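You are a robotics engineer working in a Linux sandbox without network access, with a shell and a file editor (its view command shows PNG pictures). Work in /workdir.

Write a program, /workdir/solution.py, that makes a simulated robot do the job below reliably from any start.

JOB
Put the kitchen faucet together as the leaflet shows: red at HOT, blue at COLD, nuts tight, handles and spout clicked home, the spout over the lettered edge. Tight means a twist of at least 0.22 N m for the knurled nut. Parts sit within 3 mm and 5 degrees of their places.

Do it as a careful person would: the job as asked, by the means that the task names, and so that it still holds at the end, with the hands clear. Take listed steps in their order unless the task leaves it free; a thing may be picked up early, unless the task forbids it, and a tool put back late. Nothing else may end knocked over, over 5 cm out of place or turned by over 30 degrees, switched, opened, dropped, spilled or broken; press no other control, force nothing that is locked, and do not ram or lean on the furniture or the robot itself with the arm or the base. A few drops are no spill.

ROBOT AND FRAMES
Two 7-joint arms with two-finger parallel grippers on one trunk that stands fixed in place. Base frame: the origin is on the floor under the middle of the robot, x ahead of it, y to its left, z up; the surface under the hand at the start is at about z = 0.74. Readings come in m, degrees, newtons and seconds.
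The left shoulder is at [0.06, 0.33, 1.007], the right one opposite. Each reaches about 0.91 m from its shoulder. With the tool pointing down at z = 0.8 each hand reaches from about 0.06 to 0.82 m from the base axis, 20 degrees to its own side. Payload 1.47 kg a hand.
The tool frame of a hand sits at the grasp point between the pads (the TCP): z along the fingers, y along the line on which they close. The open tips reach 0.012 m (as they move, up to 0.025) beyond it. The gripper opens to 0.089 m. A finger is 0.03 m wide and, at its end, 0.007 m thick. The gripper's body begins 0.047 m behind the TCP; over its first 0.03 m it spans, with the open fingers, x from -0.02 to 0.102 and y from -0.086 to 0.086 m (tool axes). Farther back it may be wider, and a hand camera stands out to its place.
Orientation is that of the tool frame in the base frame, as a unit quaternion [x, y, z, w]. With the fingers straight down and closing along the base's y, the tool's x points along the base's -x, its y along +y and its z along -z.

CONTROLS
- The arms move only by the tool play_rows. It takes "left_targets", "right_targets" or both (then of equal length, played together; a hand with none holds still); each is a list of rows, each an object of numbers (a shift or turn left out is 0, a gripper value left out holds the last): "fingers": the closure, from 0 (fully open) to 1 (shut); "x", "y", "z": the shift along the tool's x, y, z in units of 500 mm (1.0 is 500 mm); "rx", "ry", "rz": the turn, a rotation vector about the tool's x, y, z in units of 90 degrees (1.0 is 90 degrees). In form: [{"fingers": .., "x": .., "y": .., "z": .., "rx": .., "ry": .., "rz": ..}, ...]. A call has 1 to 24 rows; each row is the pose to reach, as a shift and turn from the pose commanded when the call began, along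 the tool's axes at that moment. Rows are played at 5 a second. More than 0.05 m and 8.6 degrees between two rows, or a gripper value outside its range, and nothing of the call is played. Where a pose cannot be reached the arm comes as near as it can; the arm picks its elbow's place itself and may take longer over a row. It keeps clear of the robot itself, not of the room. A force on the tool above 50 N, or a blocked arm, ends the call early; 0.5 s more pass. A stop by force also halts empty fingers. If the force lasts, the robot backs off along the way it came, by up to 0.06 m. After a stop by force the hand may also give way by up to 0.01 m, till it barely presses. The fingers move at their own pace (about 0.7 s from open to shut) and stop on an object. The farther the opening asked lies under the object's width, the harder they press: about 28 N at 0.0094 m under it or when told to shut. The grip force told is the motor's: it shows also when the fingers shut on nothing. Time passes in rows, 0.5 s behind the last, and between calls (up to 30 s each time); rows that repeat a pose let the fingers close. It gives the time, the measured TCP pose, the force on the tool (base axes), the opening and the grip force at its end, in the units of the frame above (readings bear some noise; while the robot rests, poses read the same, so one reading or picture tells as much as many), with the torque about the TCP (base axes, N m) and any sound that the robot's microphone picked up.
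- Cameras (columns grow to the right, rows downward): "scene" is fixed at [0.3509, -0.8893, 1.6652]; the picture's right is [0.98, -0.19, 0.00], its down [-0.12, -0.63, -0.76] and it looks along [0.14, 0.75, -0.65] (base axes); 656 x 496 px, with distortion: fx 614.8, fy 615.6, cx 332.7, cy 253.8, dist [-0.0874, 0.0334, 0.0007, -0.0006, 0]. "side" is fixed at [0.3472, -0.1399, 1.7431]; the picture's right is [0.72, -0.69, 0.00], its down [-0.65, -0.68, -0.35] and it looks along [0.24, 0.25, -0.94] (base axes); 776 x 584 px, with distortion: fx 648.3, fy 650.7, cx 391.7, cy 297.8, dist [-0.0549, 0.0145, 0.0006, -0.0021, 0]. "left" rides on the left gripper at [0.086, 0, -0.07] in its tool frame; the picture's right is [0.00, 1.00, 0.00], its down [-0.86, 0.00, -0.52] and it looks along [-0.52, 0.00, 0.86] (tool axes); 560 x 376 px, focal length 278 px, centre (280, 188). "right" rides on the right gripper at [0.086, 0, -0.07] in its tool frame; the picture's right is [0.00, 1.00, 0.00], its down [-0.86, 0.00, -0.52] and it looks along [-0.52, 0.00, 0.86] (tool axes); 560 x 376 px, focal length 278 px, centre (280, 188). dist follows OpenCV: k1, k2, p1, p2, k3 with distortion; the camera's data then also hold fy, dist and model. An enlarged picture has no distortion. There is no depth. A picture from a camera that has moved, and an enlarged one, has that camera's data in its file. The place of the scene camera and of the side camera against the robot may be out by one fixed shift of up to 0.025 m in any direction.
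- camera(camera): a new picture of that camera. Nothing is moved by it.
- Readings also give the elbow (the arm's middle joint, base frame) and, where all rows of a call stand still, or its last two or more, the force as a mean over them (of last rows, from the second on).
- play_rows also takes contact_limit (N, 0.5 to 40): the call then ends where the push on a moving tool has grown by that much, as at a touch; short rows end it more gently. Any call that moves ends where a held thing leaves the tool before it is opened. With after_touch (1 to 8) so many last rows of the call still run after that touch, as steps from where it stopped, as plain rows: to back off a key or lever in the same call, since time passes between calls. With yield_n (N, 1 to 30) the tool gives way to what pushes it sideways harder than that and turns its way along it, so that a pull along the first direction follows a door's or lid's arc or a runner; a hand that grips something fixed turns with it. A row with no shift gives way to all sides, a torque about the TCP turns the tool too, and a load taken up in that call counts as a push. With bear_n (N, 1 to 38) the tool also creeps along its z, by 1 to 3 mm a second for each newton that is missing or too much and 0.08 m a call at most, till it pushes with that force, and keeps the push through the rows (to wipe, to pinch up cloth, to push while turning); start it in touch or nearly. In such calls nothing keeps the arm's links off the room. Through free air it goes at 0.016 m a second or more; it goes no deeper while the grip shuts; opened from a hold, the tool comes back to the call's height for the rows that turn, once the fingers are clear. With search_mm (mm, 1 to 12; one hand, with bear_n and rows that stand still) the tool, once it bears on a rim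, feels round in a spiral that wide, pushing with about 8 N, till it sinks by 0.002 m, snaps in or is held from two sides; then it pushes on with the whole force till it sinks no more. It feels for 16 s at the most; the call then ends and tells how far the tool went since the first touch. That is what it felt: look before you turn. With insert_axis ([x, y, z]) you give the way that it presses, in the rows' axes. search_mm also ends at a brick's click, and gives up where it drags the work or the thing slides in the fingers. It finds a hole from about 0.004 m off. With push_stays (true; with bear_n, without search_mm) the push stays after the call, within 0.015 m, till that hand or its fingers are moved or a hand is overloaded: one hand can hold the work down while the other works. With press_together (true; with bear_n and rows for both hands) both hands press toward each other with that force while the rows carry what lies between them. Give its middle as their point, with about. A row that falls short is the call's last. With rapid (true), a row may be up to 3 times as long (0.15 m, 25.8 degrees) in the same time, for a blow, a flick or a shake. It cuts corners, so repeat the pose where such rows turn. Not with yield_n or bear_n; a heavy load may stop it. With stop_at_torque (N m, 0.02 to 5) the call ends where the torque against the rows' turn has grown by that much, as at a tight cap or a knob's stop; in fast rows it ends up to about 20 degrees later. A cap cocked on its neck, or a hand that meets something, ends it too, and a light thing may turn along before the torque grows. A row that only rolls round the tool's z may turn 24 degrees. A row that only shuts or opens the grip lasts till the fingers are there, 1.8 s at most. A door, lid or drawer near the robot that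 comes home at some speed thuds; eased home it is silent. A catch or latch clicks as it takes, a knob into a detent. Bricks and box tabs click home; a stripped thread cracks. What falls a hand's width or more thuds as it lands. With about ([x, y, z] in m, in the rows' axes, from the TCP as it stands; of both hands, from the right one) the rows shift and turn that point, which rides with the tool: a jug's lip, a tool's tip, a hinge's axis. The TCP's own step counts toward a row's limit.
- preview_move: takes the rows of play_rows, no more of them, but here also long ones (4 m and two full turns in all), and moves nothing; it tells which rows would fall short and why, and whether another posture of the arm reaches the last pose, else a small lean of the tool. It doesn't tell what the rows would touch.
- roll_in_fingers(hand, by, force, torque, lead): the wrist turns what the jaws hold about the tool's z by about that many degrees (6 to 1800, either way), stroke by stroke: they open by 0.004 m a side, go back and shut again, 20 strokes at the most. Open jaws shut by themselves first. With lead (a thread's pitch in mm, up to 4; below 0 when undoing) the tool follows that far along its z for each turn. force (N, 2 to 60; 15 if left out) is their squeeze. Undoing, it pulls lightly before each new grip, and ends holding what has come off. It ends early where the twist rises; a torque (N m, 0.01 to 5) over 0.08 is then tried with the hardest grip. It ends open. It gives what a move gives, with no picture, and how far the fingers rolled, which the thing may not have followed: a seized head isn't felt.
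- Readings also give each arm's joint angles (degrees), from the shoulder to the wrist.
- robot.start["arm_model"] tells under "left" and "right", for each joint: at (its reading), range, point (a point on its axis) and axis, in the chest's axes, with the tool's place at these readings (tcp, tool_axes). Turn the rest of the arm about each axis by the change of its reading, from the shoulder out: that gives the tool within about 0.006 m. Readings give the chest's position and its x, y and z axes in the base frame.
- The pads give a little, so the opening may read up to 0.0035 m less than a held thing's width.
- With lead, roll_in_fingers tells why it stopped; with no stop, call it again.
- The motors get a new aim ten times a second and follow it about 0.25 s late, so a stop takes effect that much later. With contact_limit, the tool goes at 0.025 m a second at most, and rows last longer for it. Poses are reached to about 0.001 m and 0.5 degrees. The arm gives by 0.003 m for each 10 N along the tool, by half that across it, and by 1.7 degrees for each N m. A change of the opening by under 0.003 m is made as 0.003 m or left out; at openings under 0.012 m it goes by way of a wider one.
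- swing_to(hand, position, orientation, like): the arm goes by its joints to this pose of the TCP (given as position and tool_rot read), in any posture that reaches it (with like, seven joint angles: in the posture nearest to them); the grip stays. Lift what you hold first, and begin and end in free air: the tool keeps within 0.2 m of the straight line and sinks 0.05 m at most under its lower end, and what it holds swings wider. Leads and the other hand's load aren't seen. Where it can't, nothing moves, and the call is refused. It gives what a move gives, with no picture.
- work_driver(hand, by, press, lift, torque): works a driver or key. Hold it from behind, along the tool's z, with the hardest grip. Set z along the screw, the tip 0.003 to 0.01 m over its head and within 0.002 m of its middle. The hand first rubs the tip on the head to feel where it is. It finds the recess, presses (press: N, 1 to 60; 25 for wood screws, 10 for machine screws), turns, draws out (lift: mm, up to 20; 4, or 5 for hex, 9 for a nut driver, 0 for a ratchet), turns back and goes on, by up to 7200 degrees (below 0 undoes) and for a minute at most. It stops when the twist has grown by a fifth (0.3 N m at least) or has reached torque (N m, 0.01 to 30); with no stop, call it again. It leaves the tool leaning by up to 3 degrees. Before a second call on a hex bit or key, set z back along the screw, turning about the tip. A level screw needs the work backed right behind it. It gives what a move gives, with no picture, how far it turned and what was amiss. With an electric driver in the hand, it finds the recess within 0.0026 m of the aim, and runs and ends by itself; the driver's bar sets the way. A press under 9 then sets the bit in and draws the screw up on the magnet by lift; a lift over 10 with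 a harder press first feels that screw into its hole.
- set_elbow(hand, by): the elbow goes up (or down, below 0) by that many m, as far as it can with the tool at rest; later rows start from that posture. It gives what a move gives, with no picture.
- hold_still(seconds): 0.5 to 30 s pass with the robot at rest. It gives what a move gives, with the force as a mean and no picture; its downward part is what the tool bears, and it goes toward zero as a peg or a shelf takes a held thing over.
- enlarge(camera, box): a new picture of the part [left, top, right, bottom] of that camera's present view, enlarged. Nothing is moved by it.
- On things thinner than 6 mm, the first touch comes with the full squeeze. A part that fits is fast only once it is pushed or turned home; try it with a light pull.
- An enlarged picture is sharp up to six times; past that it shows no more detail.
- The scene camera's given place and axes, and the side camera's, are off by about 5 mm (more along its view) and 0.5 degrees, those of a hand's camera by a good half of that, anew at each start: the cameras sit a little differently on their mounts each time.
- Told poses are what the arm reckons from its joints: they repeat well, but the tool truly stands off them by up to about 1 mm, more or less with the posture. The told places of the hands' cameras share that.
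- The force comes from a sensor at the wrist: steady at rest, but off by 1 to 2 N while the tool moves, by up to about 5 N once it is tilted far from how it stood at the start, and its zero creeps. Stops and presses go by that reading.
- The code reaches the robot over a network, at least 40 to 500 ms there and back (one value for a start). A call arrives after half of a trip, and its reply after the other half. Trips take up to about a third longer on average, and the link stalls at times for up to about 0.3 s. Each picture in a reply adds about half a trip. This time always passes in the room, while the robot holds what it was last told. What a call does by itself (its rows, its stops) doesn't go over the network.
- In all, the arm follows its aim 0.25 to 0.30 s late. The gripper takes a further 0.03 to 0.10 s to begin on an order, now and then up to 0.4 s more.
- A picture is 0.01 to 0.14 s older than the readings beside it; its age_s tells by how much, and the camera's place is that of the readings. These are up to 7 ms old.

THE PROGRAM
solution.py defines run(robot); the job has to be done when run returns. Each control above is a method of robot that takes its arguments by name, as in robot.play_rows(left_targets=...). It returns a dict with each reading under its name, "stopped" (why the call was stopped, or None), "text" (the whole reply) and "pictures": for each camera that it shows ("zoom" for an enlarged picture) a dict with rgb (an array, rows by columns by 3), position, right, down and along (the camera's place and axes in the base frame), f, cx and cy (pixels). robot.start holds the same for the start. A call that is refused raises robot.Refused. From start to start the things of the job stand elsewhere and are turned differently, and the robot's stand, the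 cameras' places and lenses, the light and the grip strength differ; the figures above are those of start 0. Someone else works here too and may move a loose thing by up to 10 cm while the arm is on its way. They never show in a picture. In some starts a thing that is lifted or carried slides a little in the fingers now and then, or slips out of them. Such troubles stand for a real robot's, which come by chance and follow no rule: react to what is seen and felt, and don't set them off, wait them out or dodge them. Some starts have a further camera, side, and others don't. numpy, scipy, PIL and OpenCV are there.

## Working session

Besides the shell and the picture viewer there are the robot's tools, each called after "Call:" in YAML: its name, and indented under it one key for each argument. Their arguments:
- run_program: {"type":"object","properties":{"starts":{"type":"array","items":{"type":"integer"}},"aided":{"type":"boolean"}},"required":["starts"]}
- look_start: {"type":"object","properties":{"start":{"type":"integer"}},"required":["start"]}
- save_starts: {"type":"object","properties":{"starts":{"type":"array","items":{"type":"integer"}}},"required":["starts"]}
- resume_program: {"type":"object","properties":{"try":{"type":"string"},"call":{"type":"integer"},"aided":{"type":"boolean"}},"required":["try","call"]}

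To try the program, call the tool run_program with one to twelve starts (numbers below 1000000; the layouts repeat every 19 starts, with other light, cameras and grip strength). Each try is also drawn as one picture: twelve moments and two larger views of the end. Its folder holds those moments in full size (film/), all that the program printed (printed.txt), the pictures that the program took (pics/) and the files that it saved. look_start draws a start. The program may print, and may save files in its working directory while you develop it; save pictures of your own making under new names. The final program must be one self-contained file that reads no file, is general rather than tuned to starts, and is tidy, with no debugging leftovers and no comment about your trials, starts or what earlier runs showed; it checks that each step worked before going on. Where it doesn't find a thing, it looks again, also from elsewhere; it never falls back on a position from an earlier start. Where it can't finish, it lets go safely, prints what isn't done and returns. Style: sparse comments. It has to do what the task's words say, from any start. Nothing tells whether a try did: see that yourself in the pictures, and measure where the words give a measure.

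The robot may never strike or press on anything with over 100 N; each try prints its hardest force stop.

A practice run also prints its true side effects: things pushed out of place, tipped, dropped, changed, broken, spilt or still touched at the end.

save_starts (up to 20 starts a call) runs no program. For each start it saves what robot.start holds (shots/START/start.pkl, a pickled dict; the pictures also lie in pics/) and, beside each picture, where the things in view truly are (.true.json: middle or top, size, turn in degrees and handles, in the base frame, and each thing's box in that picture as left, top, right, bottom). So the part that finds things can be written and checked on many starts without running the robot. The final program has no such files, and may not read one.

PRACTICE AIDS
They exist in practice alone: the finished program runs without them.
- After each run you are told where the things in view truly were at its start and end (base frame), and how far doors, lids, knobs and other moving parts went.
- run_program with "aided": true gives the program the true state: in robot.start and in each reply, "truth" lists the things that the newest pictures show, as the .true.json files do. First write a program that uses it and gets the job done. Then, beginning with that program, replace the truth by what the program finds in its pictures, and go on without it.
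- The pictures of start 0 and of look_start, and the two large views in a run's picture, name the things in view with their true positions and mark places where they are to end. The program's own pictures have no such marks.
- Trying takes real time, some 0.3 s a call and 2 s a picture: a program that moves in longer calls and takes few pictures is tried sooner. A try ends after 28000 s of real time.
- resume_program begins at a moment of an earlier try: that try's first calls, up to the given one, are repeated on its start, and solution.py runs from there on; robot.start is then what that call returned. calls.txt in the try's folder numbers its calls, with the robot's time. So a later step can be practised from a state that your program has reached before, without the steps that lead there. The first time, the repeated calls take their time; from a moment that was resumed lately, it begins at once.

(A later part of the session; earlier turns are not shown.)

```bash
cd /workdir && cat src/c_shapes.py src/d_vision.py
```

```text
# ---------------------------------------------------------------- shapes
# A piece has a signed distance and edge samples: point, tangent and, for the outline of a
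# round surface, its signed radius. Pieces are given in millimetres.

def line_edges(a, b, radius=0.0, step=2.5 * MM):
    a, b = np.asarray(a, float), np.asarray(b, float)
    count = int(np.clip(np.linalg.norm(b - a) / step, 2, 30))
    points = a + (np.arange(count)[:, None] + 0.5) / count * (b - a)
    return np.vstack([np.hstack([points, np.tile([*unit(b - a), r], (count, 1))])
                      for r in ({radius, -radius})])


def circle_edges(radius, height):
    count = int(np.clip(radius * 2.5 / MM, 14, 40))
    angles = np.arange(count) * 2 * np.pi / count
    cos, sin, zero = np.cos(angles), np.sin(angles), np.zeros(count)
    return np.stack([radius * cos, radius * sin, zero + height, -sin, cos, zero, zero], axis=1)


def place_edges(pose, edges):
    return np.hstack([carry(pose, edges[:, :3]), edges[:, 3:6] @ pose[:3, :3].T, edges[:, 6:]])


def segment_distance(points, starts, ends):
    offset, along = points[:, None] - starts, ends - starts
    share = np.clip(np.einsum("nmi,mi->nm", offset, along) / (along ** 2).sum(1), 0, 1)
    offset -= share[..., None] * along
    return np.sqrt(np.einsum("nmi,nmi->nm", offset, offset).min(1))


class Lathe:
    """A closed profile of (radius, height) turned about an axis."""

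    def __init__(self, profile, at=(0, 0, 0), axis=EZ, bands=()):
        self.profile = np.array(profile, float) * MM
        self.next = np.roll(self.profile, -1, axis=0)
        self.pose = frame(np.array(at) * MM, aligning(EZ, axis))
        edges = [circle_edges(r, z) for r, z in [*self.profile, *(np.array(bands) * MM)] if r > 0]
        edges += [line_edges(EZ * z0, EZ * z1, r0) for (r0, z0), (r1, z1) in zip(self.profile, self.next)
                  if r0 == r1 > 0 and z1 - z0 > 3 * MM]
        self.edges = place_edges(self.pose, np.vstack(edges))

    def distance(self, points):
        local = carry(inverse(self.pose), points)
        flat = np.stack([np.hypot(local[:, 0], local[:, 1]), local[:, 2]], axis=1)
        skin = (self.profile[:, 0] > 0) | (self.next[:, 0] > 0)
        (r0, z0), (r1, z1) = self.profile[skin].T, self.next[skin].T
        r, z = flat[:, :1], flat[:, 1:]
        crossings = ((z0 > z) != (z1 > z)) & (r < r0 + (z - z0) * (r1 - r0) / (z1 - z0 + 1e-12))
        sign = 1 - 2 * (crossings.sum(1) % 2)
        return sign * segment_distance(flat, self.profile[skin], self.next[skin])


class Block:
    """A box between two corners; its upper edges may be rounded."""

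    def __init__(self, low, high, rounding=0.0):
        low, high = np.array(low) * MM, np.array(high) * MM
        self.middle, self.half, self.rounding = (low + high) / 2, abs(high - low) / 2, rounding * MM
        signs = np.array([[-1, -1], [1, -1], [1, 1], [-1, 1], [-1, -1]])
        top = self.middle + (self.half - self.rounding) * np.c_[signs, np.ones(5)]
        foot = self.middle + self.half * np.c_[signs, -np.ones(5)]
        self.corners = np.vstack([top[:4], foot[:4]])
        self.edges = np.vstack([line_edges(top[i], top[i + 1], self.rounding) for i in range(4)]
                               + [line_edges(foot[i], foot[i + 1]) for i in range(4)])

    def distance(self, points):
        beyond = abs(points - self.middle) - self.half + self.rounding
        return np.linalg.norm(np.maximum(beyond, 0), axis=1) + np.minimum(beyond.max(1), 0) - self.rounding


class Pipe:
    """A round tube along a path."""

    def __init__(self, path, radius):
        self.path, self.radius = np.array(path, float) * MM, radius * MM
        self.edges = np.vstack([line_edges(a, b, self.radius, 4 * MM)
                                for a, b in zip(self.path, self.path[1:])])

    def distance(self, points):
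        return segment_distance(points, self.path[:-1], self.path[1:]) - self.radius


class Placed:
    """A shape as a piece of a larger one."""

    def __init__(self, shape, pose):
        self.shape, self.pose, self.edges = shape, pose, place_edges(pose, shape.edges)

    def distance(self, points):
        return self.shape.distance(carry(inverse(self.pose), points))


class Balls:
    """A heap of balls (x, y, z, radius), in metres."""

    def __init__(self, balls):
        self.balls = balls

    def distance(self, points, _=None):
        return (cdist(points, self.balls[:, :3]) - self.balls[:, 3]).min(1, initial=1.0)


class Shape:
    """A rigid union of pieces. Marks are further edges on it, paint lists (point, colour), and
    the sketch is the few edges that a coarse search goes by."""

    def __init__(self, pieces, marks=(), paint=(), sketch=None):
        self.pieces = pieces
        edges = np.vstack([piece.edges for piece in pieces] + list(marks))
        reach = abs(edges[:, 6:]) * np.sqrt(1 - np.minimum(edges[:, 3:6] ** 2, 1))
        self.low, self.high = (edges[:, :3] - reach).min(0), (edges[:, :3] + reach).max(0)
        self.middle = (self.low + self.high) / 2
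        self.edges = edges[(edges[:, 6] != 0) | (self.distance(edges[:, :3]) > -0.4 * MM)]
        self.sketch = self.edges[::max(1, len(self.edges) // 80)] if sketch is None else sketch
        self.paint = np.array([point for point, _ in paint], float).reshape(-1, 3) * MM
        self.colours = np.array([colour for _, colour in paint], int)
        across = unit(np.cross(self.edges[:, 3:6], [0.3, 0.9, 0.2])) * self.edges[:, 6:]
        self.skin = np.vstack([self.edges[:, :3] + across,
                               self.edges[:, :3] + np.cross(self.edges[:, 3:6], across)])[::3]

    def distance(self, points, within=0.02):
        """Signed distance; beyond `within` it is only a lower bound."""
        result = np.linalg.norm(np.maximum(abs(points - self.middle) - (self.high - self.low) / 2, 0), axis=1)
        near = result <= within
        if near.any():
            result[near] = np.min([piece.distance(points[near]) for piece in self.pieces], axis=0)
        return result


def outline(corners):
    corners = np.array(corners, float) * MM
    return np.vstack([line_edges(a, b) for a, b in zip(corners, np.roll(corners, -1, axis=0))])


def hole_edges(radius, at):
    return place_edges(frame(np.array(at) * MM), circle_edges(radius * MM, 0))


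RED, BLUE, BRASS, DARK = range(4)

# The body's frame: on the table under the middle post, x away from the lettering, y toward HOT.
SPAN, SLAB_TOP, POST_TOP = 101.6, 50, 90
POST = [(10.5, 60), (15, 60), (15, 88.7), (13.7, POST_TOP), (11.7, POST_TOP), (10.5, 88.8)]
BODY = Shape(
    [Block((-64.5, -160, 22), (54, 160, SLAB_TOP), 1), Block((-17.5, -118, SLAB_TOP), (17.5, 118, 60), 1.5)]
    + [Lathe(POST, (0, y, 0)) for y in (SPAN, 0, -SPAN)],
    [outline([(x, y + dy, SLAB_TOP) for x, dy in ((-59, -27), (-35, -27), (-35, 27), (-59, 27))])
     for y in (102, -102)],
    [((x, side * y, SLAB_TOP), colour) for side, colour in ((1, RED), (-1, BLUE))
     for x in (-54, -40) for y in (81, 102, 123)] + [((0, y, 60), BRASS) for y in (-70, -35, 35, 70)])
HOLDER = Shape([Block((-30, -24, 0), (30, 24, 25.5))], [hole_edges(10.2, (0, 0, 25.5))])
RACK = Shape([Block((-65, -22, 0), (65, 22, 12))], [hole_edges(10.6, (x, 0, 12)) for x in (-40, 40)])
PLATE = Shape([Block((-27, -130, 0), (27, 130, 16), 2)],
              [hole_edges(16.4, (0, y, 16)) for y in (SPAN, 0, -SPAN)])
NUT = Shape([Lathe([(15, 0), (21, 0), (21, 18), (19.2, 19.7), (6.3, 19.7), (6.3, 15.5), (15, 15.5)])],
            paint=[((0, 0, 18), DARK)])
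COLLAR = Shape([Lathe([(16.2, 0), (20.4, 0), (20.4, 22.5), (19.4, 23.5), (16.2, 23.5)])])


def cartridge_shape(colour):
    profile = [(0, 0), (9, 0), (10, 1), (10, 28), (14, 28), (14, 30.5), (5, 30.5), (5, 55), (3.8, 56), (0, 56)]
    return Shape([Lathe(profile, bands=[(10, 4), (10, 7)])],
                 paint=[((0, 0, z), colour) for z in (14, 22)] + [((0, 0, z), BRASS) for z in (46, 52)])


def handle_shape(colour):
    hub = [(5.3, 0), (15, 0), (15, 12), (11, 16), (11, 30.5), (9.5, 32.5), (8.3, 32.5), (8.3, 34),
           (0, 34), (0, 18), (5.3, 18)]
    spoke = [(0, 9), (5, 9), (5, 26.5), (3.5, 28), (0, 28)]
    return Shape([Lathe(hub)] + [Lathe(spoke, (0, 0, 25), axis) for axis in (EX, EY, -EX, -EY)],
                 paint=[((x, y, 34), colour) for x in (-3, 3) for y in (-3, 3)])


# The spout's frame: at the end of its plug, z up the shank, the outlet toward -x.
TUBE, BEND, BEND_HEIGHT = 9, 50, 136


def on_bend(degrees):
    angle = np.radians(degrees)
    return np.array([BEND * (np.cos(angle) - 1), 0, BEND_HEIGHT + BEND * np.sin(angle)])


SPINE = np.array([*((0, 0, z) for z in (45, 70, 95, 120)), *map(on_bend, range(0, 181, 10)),
                  (-2 * BEND, 0, 125), (-2 * BEND, 0, 112)]) * MM
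OUTLET = Lathe([(0, 0), (10.5, 0), (10.5, 18), (0, 18)], (-2 * BEND, 0, 103))
CROOK = Shape([Pipe([*map(on_bend, range(60, 181, 15)), (-2 * BEND, 0, 121)], TUBE), OUTLET])
SPOUT = Shape(
    [Lathe([(0, 0), (9, 0), (10, 1), (10, 28), (19.5, 28), (19.5, 33), (14.5, 38), (0, 38)],
           bands=[(10, 7), (10, 9.3), (10, 15), (10, 17.3)]),
     Pipe([(0, 0, 39), *map(on_bend, range(0, 181, 15)), (-2 * BEND, 0, 121)], TUBE), OUTLET],
    paint=[((0, 0, z), BRASS) for z in (4, 12, 21)],
    sketch=np.c_[(SPINE[1:] + SPINE[:-1]) / 2, unit(np.diff(SPINE, axis=0))])


# ---------------------------------------------------------------- pictures

class View:
    """A picture with its camera; `free` is how many millimetres it sees before the robot is in the way."""

    def __init__(self, picture, hand=None, mount=np.eye(4)):
        self.rgb, self.f, self.hand = picture["rgb"], float(picture["f"]), hand
        self.centre = np.array([picture["cx"], picture["cy"]]) - 0.5
        axes = np.stack([picture["right"], picture["down"], picture["along"]], axis=1)
        self.told = frame(picture["position"], Rotation.from_matrix(axes).as_matrix())
        self.free = np.pad(np.full(np.array(self.rgb.shape[:2]) - 6, 9000, np.uint16), 3)
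        self.levels = {}
        self.set_mount(mount)

    @property
    def clear(self):
        return (self.free > 2000).astype(np.uint8)

    def set_mount(self, mount):
        self.pose = self.told @ mount
        self.eye = self.pose[:3, 3]

    def project(self, points):
        local = (points - self.eye) @ self.pose[:3, :3]
        depth = np.maximum(local[..., 2], 1e-3)
        return self.centre + self.f * local[..., :2] / depth[..., None], depth

    def rays(self, pixels):
        return np.c_[(pixels - self.centre) / self.f, np.ones(len(pixels))] @ self.pose[:3, :3].T

    def shows(self, points):
        pixels, depth = self.project(points)
        return depth < sample(self.free, pixels, cv2.INTER_NEAREST) * MM

    def hide(self, balls):
        pixels, depth = self.project(balls[:, :3])
        for k in np.argsort(-depth):
            if depth[k] > balls[k, 3] and abs(pixels[k]).max() < 1e4:
                radius = (balls[k, 3] + 1.5 * MM) * self.f / depth[k]
                cv2.circle(self.free, pixels[k].astype(int).tolist(), int(radius), round(depth[k] / MM), -1)

    def level(self, k):
        """The picture, halved k times."""
        if k not in self.levels:
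            self.levels[k] = (cv2.pyrDown(self.level(k - 1) if k > 1 else self.rgb) if k
                              else cv2.GaussianBlur(self.rgb, (0, 0), 0.6))
        return self.levels[k]

    def contour(self, edges):
        return edges[:, :3] + edges[:, 6:] * unit(np.cross(edges[:, 3:6], self.eye - edges[:, :3]))


def sample(image, pixels, how=cv2.INTER_LINEAR):
    grid = np.clip(pixels, -1e4, 1e4).astype(np.float32).reshape(-1, 2)
    count = len(grid)
    grid = np.vstack([grid, np.zeros((512 - count % 512, 2), np.float32)]).reshape(-1, 512, 2)
    values = cv2.remap(image, grid, None, how)
    return values.reshape(-1, *image.shape[2:])[:count].reshape(pixels.shape[:-1] + image.shape[2:])


def distance_to(solids, points, within=0.02):
    result = np.full(len(points), 1.0)
    for shape, pose in solids:
        result = np.minimum(result, shape.distance(carry(inverse(pose), points), within))
    return result


SIGHT_STEPS = np.r_[0.8, 1.6, 2.6, 4, 6, 8.5, 11.5, np.arange(15, 90, 5.0)] * MM


def in_sight(view, points, solids):
    seen = view.shows(points)
    steps = points[seen, None] + SIGHT_STEPS[:, None] * unit(view.eye - points[seen])[:, None]
    depth = distance_to(solids, steps.reshape(-1, 3), 0).reshape(-1, len(SIGHT_STEPS))
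    seen[seen] = depth.min(1) > -0.25 * MM
    return seen


def edge_candidates(view, edges, spread):
    """For each sample: the picture's edges across it, as offsets in metres and weights."""
    points = view.contour(edges)
    pixels, depth = view.project(points)
    along = unit(view.project(points + 1e-4 * edges[:, 3:6])[0] - pixels)
    normals = np.stack([-along[:, 1], along[:, 0]], axis=1)
    normals[((pixels - view.project(edges[:, :3])[0]) * normals).sum(1) < 0] *= -1
    scale = view.f / depth
    k = int(np.clip(np.floor(np.log2(min(spread, 2.5 * MM) * np.median(scale) / 1.6)), 0, 3))
    per_metre = np.median(scale) / 2 ** k
    reach = int(np.ceil((3 * spread + 4 * MM) * per_metre)) + 2
    steps = np.arange(-reach, reach + 1.0)
    spots = pixels[:, None] / 2 ** k + steps[:, None] * normals[:, None]
    strips = [sample(view.level(k), spots + tap * along[:, None]).astype(np.float32) for tap in (-1.5, 0, 1.5)]
    profile = sum(strips) / 3
    across = (((profile[:, 2:] - profile[:, :-2]) / 2) ** 2).mean(2)
    askew = (((strips[2] - strips[0])[:, 1:-1] / 3) ** 2).mean(2)
    strength = np.sqrt(across)
    before, here, after = strength[:, :-2], strength[:, 1:-1], strength[:, 2:]
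    peak = (here >= before) & (here > after)
    shift = np.where(peak, 0.5 * (before - after) / np.minimum(before - 2 * here + after, -1e-6), 0)
    weights = peak * (np.maximum(across - 5 * askew, 0) / (across + FAINT ** 2))[:, 1:-1]
    # Highlights run inside a shiny tube; its outline is the edge with none close outside it.
    outer = np.zeros_like(weights)
    for by in range(2, int(OUTER * MM * per_metre) + 1):
        outer[:, :-by] = np.maximum(outer[:, :-by], weights[:, by:])
    weights *= 1 - 0.9 * outer * (abs(edges[:, 6:]) > 3 * MM)
    return pixels, normals / scale[:, None], (steps[2:-2] + shift) * 2 ** k / scale[:, None], weights


FAINT, OUTER = 1.8, 5


def fit_edges(build, slack, views, solids, spreads):
    """Moves the edges build(x, view) onto those of the pictures; slack is the prior on x.

    Returns x and the support: how much more edge lies on the samples than beside them.
    """
    size = len(slack)
    x, support, firmness = np.zeros(size), 0.0, np.diag((MM / np.array(slack, float)) ** 2)
    sight = {}
    for spread in np.array(spreads) * MM:
        found = []
        for view in views:
            edges = build(x, view)
            if view not in sight or spread > MM:
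                sight[view] = in_sight(view, view.contour(edges), solids(x, view)) & (
                    np.linalg.norm(np.cross(edges[:, 3:6], unit(view.eye - edges[:, :3])), axis=1) > 0.25)
            seen = sight[view]
            if seen.sum() < 8:
                continue
            pixels, normals, offsets, weights = edge_candidates(view, edges[seen], spread)
            slopes = [((view.project(view.contour(build(x + step, view)[seen]))[0] - pixels) * normals).sum(1) / 0.1
                      for step in np.eye(size) * 0.1]
            beside = sum((weights * np.exp(-0.5 * ((offsets - by) / spread) ** 2)).max(1) / 2
                         for by in (-2.5 * MM, 2.5 * MM))
            order = np.argsort(-weights * np.exp(-0.1 * (offsets / spread) ** 2), axis=1)[:, :3]
            found.append((np.reshape(slopes, (size, len(pixels))).T, np.take_along_axis(offsets, order, 1),
                          np.take_along_axis(weights, order, 1), beside))
        if not found:
            return x, 0.0
        slopes, offsets, weights, beside = (np.concatenate(part) for part in zip(*found))
        step = np.zeros(size)
        for _ in range(8):
            share = weights * np.exp(-0.5 * ((offsets - (slopes @ step)[:, None]) / spread) ** 2)
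            trust = share.sum(1) + 1e-9
            target = (share * offsets).sum(1) / trust
            weighted = slopes.T * (trust / (trust + 0.3))
            step = np.linalg.solve(weighted @ slopes + firmness, weighted @ target - firmness @ x)
        x, support = x + step, float((share.max(1) - beside).sum() / (len(share) + 20))
    return x, support


# Slack along x, y, z in millimetres and about them in degrees.
LYING, LOOSE = (20, 20, 0, 0, 0, 20), (2, 2, 2, 3, 3, 9)
FINE = (2, 1.2, 0.7, 0.5)


def fit(shape, pose, views, slack, spreads=FINE, others=(), pivot=None):
    """Fits a shape's pose to the pictures; returns it with its support. The slack is along the pivot's axes."""
    free = np.flatnonzero(slack)
    pivot = frame(carry(pose, shape.middle)) if pivot is None else pivot
    rest = inverse(pivot) @ pose
    cache = {}

    def moved(x):
        change = np.zeros(6)
        change[free] = x
        return pivot @ frame(change[:3] * MM, turn(change[3:])) @ rest

    def build(x, _):
        if x.tobytes() not in cache:
            cache[x.tobytes()] = place_edges(moved(x), shape.edges)
        return cache[x.tobytes()]

    x, support = fit_edges(build, np.array(slack)[free], views,
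                           lambda x, _: [(shape, moved(x)), *others], spreads)
    return moved(x), support


def best_of(fits):
    return max(fits, key=lambda each: each[1])


def calibrate(views):
    """How the two hand cameras truly sit, and the points in space of features that views share."""
    sift = cv2.SIFT_create(400, contrastThreshold=0.02)
    features = []
    for view in views:
        grey, pixels, marks = cv2.cvtColor(view.rgb, cv2.COLOR_RGB2GRAY), [], []
        for left, top in product((0, 560), (0, 376)):
            tile = np.s_[top:top + 376, left:left + 560]
            points, found = sift.detectAndCompute(grey[tile], view.clear[tile])
            pixels += [np.add(point.pt, (left - 0.25, top - 0.25)) for point in points]
            marks += list(found) if points else []
        features.append((np.c_[(pixels - view.centre) / view.f, np.ones(len(pixels))], marks))
    pairs = []
    for i, j in combinations(range(len(views)), 2):
        (rays_a, marks_a), (rays_b, marks_b) = features[i], features[j]
        likeness = unit(marks_a) @ unit(marks_b).T
        second, best = np.partition(likeness, -2, axis=1)[:, -2:].T
        pairs += [(i, j, rays_a[k], rays_b[likeness[k].argmax()])
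                  for k in np.flatnonzero(1 - best < 0.62 * (1 - second))]
    if len(pairs) < 100:
        raise Trouble("too few features to calibrate the hand cameras")
    first, second, rays_a, rays_b = map(np.array, zip(*pairs))
    told = np.array([view.told for view in views])
    hands = [list(SIDES).index(view.hand) for view in views]

    def mounts(x):
        return np.array([frame(part[:3] * MM, turn(part[3:])) for part in x.reshape(2, 6)])

    def meet(x):
        poses = told @ mounts(x)[hands]
        a = np.einsum("nij,nj->ni", poses[first, :3, :3], rays_a)
        b = np.einsum("nij,nj->ni", poses[second, :3, :3], rays_b)
        base, normal = poses[second, :3, 3] - poses[first, :3, 3], np.cross(a, b)
        square = (normal ** 2).sum(1)
        s, t = ((np.cross(base, ray) * normal).sum(1) / square for ray in (b, a))
        miss = (base * normal).sum(1) / np.sqrt(square) / np.hypot(s, t) * 556
        return miss, poses[first, :3, 3] + a * s[:, None], np.minimum(s, t)

    x = np.zeros(12)
    miss, points, depth = meet(x)
    good = (abs(miss) < 25) & (depth > 0.1) & (depth < 0.7) & (points[:, 2] > TABLE - 0.05)
    for scale in (4, 1.2, 0.5):
        x = least_squares(lambda x: np.r_[meet(x)[0][good], x * np.tile([0.1, 0.1, 0.1, 1, 1, 1], 2)], x,
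                          loss="cauchy", f_scale=scale).x
    miss, points, _ = meet(x)
    return dict(zip(SIDES, mounts(x))), points[good & (abs(miss) < 1)]


def refit_mounts(mounts, body, views):
    """Refines the cameras' mounts with the faucet body, whose height is known, as the target."""
    def change(x, hand):
        part = x[6 * list(SIDES).index(hand):][:6]
        return frame(part[:3] * MM, turn(part[3:]))

    def placed(x, view):
        moved = body @ frame([x[12] * MM, x[13] * MM, 0], turn(EZ * x[14]))
        return view.pose @ inverse(view.pose @ change(x, view.hand)) @ moved

    x, _ = fit_edges(lambda x, view: place_edges(placed(x, view), BODY.edges),
                     [0.5, 0.5, 2, 0.05, 0.05, 0.05] * 2 + [9] * 3, views,
                     lambda x, view: [(BODY, placed(x, view))], (2, 1.2, 0.7, 0.5, 0.4))
    return {hand: mounts[hand] @ change(x, hand) for hand in SIDES}


def coloured_areas(view):
    """Warm and cool colour that is wider than any part, in the picture halved twice."""
    logs = np.log(view.level(2) + 10.0)
    cool = logs[..., 2] - logs[..., 0]
    cool -= np.median(np.r_[cool[abs(cool) < 0.3], 0])
    size = int(0.034 * view.f / 4 / max(view.eye[2] - TABLE - 0.03, 0.1)) | 1
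    disc = cv2.getStructuringElement(cv2.MORPH_ELLIPSE, (size, size))
    return [cv2.morphologyEx(cv2.medianBlur(np.uint8(sign * cool > 0.28), 5), cv2.MORPH_OPEN, disc)
            for sign in (-1, 1)]


def colour_shares(rgb):
    logs = np.log(rgb + 6.0)
    warm, cool = logs[..., 0] - logs[..., 1], logs[..., 2] - logs[..., 1]
    return np.clip(np.stack([np.minimum((warm - 0.5) / 0.25, (cool + 0.5) / 0.2), (cool - 0.25) / 0.2,
                             np.minimum((-cool - 0.42) / 0.15, (0.62 - warm) / 0.1),
                             (40 - rgb.max(-1)) / 15], axis=-1), 0, 1)


def tint(shape, pose, views):
    """How much of each colour the pictures show at a shape's red or blue paint."""
    points = carry(pose, shape.paint[shape.colours <= BLUE])
    seen = [sample(view.level(0), view.project(points)[0])[view.shows(points)] for view in views]
    return colour_shares(np.vstack(seen).astype(float)).sum(0) / (sum(map(len, seen)) + 1e-9)


def picture_features(view, blur, known):
    """Edge direction (as a doubled angle), business and colours, blurred by that many pixels."""
    k = int(np.clip(np.floor(np.log2(blur / 1.5)), 0, 3))
    image = view.level(k).astype(np.float32)
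    gx, gy = (cv2.Scharr(image, -1, *d, scale=1 / 32) for d in ((1, 0), (0, 1)))
    xx, xy, yy = (gx * gx).mean(2), (gx * gy).mean(2), (gy * gy).mean(2)
    edges = np.dstack([yy - xx, -2 * xy, xx + yy]) / (xx + yy + 3.0 ** 2)[..., None]
    maps = np.dstack([edges, colour_shares(image), np.ones_like(xx)]) * view.clear[::2 ** k, ::2 ** k, None]
    if known:
        wide = cv2.resize(cv2.dilate(sum(coloured_areas(view)), None, iterations=2), xx.shape[::-1])
        maps[wide > 0] *= np.float32([0] * 7 + [0.3])
        explained = np.zeros(xx.shape, np.uint8)
        for shape, pose in known:
            for piece in shape.pieces if shape is not SPOUT else ():
                pixels, depth = view.project(view.contour(place_edges(pose, piece.edges)))
                if (depth > 0.05).any():
                    cv2.fillConvexPoly(explained, cv2.convexHull((pixels[depth > 0.05] / 2 ** k).astype(np.int32)), 1)
        maps[cv2.dilate(explained, None) > 0] *= np.float32([0.6] * 3 + [0.1] * 4 + [0.6])
    return [cv2.GaussianBlur(maps[..., i:i + 4], (0, 0), blur / 2 ** k) for i in (0, 4)], k


PAIRS = np.array([(0, 0), (1, 1), (2, 2), (0, 1), (0, 2), (1, 2)]).T


class Evidence:
    """What the pictures say about edges and colours, gathered in a grid of cells."""

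    def __init__(self, views, low, high, step, known=()):
        self.low, self.high, self.step = np.array(low, float), np.array(high, float), step
        self.size = np.ceil((self.high - low) / step).astype(int) + 1
        cells = np.zeros((self.size.prod(), 13), np.float16)
        for view in views:
            maps, k = picture_features(view, 0.6 * step * view.f / max(view.eye[2] - TABLE - 0.03, 0.2), known)
            right, down, along = view.pose[:3, :3].T.astype(np.float32)
            for chunk, places in self.chunks(cells):
                pixels = view.project(places)[0].astype(np.float32)
                seen = np.flatnonzero(((pixels > 0) & (pixels < view.free.shape[::-1])).all(1))
                found = np.hstack([sample(half, pixels[seen] / 2 ** k) for half in maps])
                slant = ((pixels[seen] - view.centre) / view.f).astype(np.float32)
                u, v = right - slant[:, :1] * along, down - slant[:, 1:] * along
                a, b = found[:, :1] * u + found[:, 1:2] * v, found[:, 1:2] * u - found[:, :1] * v
                chunk[seen, :12] += np.hstack([a[:, PAIRS[0]] * u[:, PAIRS[1]] + b[:, PAIRS[0]] * v[:, PAIRS[1]],
                                               found[:, 2:]])
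                chunk[seen, 12] = np.maximum(chunk[seen, 12], found[:, 3 + BRASS])
        for chunk, places in self.chunks(cells):
            chunk[:, 12] = chunk[:, 7 + BRASS] - chunk[:, 12]
            chunk[:, :12] /= chunk[:, 11:12] + 0.25 * len(views)
            chunk[distance_to(known, places, 0.002) < 0] = 0
        self.grain, self.busy, self.colours, self.brass = cells[:, :6], cells[:, 6], cells[:, 7:11], cells[:, 12]

    def place(self, cells):
        return self.low + self.step * np.stack(np.unravel_index(cells, self.size), axis=-1)

    def chunks(self, cells):
        for first in range(0, len(cells), 20000):
            yield cells[first:first + 20000], self.place(np.arange(first, min(first + 20000, len(cells))))

    def cell(self, points):
        index = np.rint((points - self.low) / self.step).astype(np.int32)
        inside = ((index >= 0) & (index < self.size)).all(-1)
        return (index[..., 0] * self.size[1] + index[..., 1]) * self.size[2] + index[..., 2], inside

    def scores(self, shape, rotations, places):
        """How well the shape fits at each rotation and place (one place each)."""
        result = [np.zeros(0)]
        for first in range(0, len(places), 1000):
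            spins, at = rotations[first:first + 1000].transpose(0, 2, 1), places[first:first + 1000, None]
            cells, inside = self.cell(at + shape.sketch[:, :3] @ spins)
            tangents = (shape.sketch[:, 3:6] @ spins).astype(np.float32)
            wanted = tangents[..., PAIRS[0]] * tangents[..., PAIRS[1]] * np.float32([1, 1, 1, 2, 2, 2])
            score = (np.einsum("nmc,nmc->nm", self.grain[cells * inside].astype(np.float32), wanted) * inside).mean(1)
            if len(shape.paint):
                cells, inside = self.cell(at + shape.paint @ spins)
                score += 0.25 * (self.colours[cells * inside, shape.colours] * inside).mean(1)
            result.append(score)
        return np.concatenate(result)

    def search(self, shape, rotations, places, slack, count):
        """The best distinct poses near the given ones."""
        scores = self.scores(shape, rotations, places)
        order = np.argsort(-scores)[:20000]
        scores, rotations, places = scores[order], rotations[order], places[order]
        middles, found = places + rotations @ shape.middle, []
        while len(found) < 3 * count and scores.max(initial=-1) > -1:
            best = scores.argmax()
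            rotation, middle = rotations[best], middles[best]
            alike = rotations[:, :, 2] @ rotation[:, 2] > 0.8
            scores[alike & (np.linalg.norm(middles - middle, axis=1) < 0.015)] = -1
            for share in (1, 0.7, 0.5, 0.3, 0.2):
                change = RANDOM.normal(size=(250, 6)) * slack * share * (np.arange(250) > 0)[:, None]
                spins = Rotation.from_rotvec(change[:, 3:], degrees=True).as_matrix() @ rotation
                tried = self.scores(shape, spins, middle + change[:, :3] * MM - spins @ shape.middle)
                rotation, middle = spins[tried.argmax()], middle + change[tried.argmax(), :3] * MM
            found.append((tried.max(), frame(middle - rotation @ shape.middle, rotation)))
        poses = []
        for _, pose in sorted(found, key=lambda entry: -entry[0]):
            if all(gap(pose, other)[0] > 0.008 or angle_between(pose[:3, 2], other[:3, 2]) > 10 for other in poses):
                poses.append(pose)
        return poses[:count]

    def brass_spots(self, count):
        """Where two or more pictures agree on brass that nothing known explains."""
        cells = np.argsort(-self.brass)[:5000]
        places = self.place(cells)
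        for _ in range(count):
            if len(places):
                yield places[0]
                places = places[np.linalg.norm(places - places[0], axis=1) > 0.02]

    def strands(self, count):
        """The cells that most look like a piece of tube, with its direction."""
        cells = np.argsort(-(self.grain ** 2) @ np.float32([1, 1, 1, 2, 2, 2]))[:5 * count]
        tensors = np.zeros((len(cells), 3, 3))
        tensors[:, PAIRS[1], PAIRS[0]] = self.grain[cells]
        strengths, directions = np.linalg.eigh(tensors)
        best = np.argsort(-strengths[:, 2])[:count]
        return self.place(cells[best]), directions[best, :, 2]


def each_with_each(rotations, places):
    return np.repeat(rotations, len(places), axis=0), np.tile(places, (len(rotations), 1))


def yaws(angles):
    return np.array([turn(EZ * angle) for angle in angles])


def floor_grid(low, high, step):
    xs, ys = np.meshgrid(np.arange(low[0], high[0], step), np.arange(low[1], high[1], step))
    return np.c_[xs.ravel(), ys.ravel(), np.full(xs.size, TABLE)]
```

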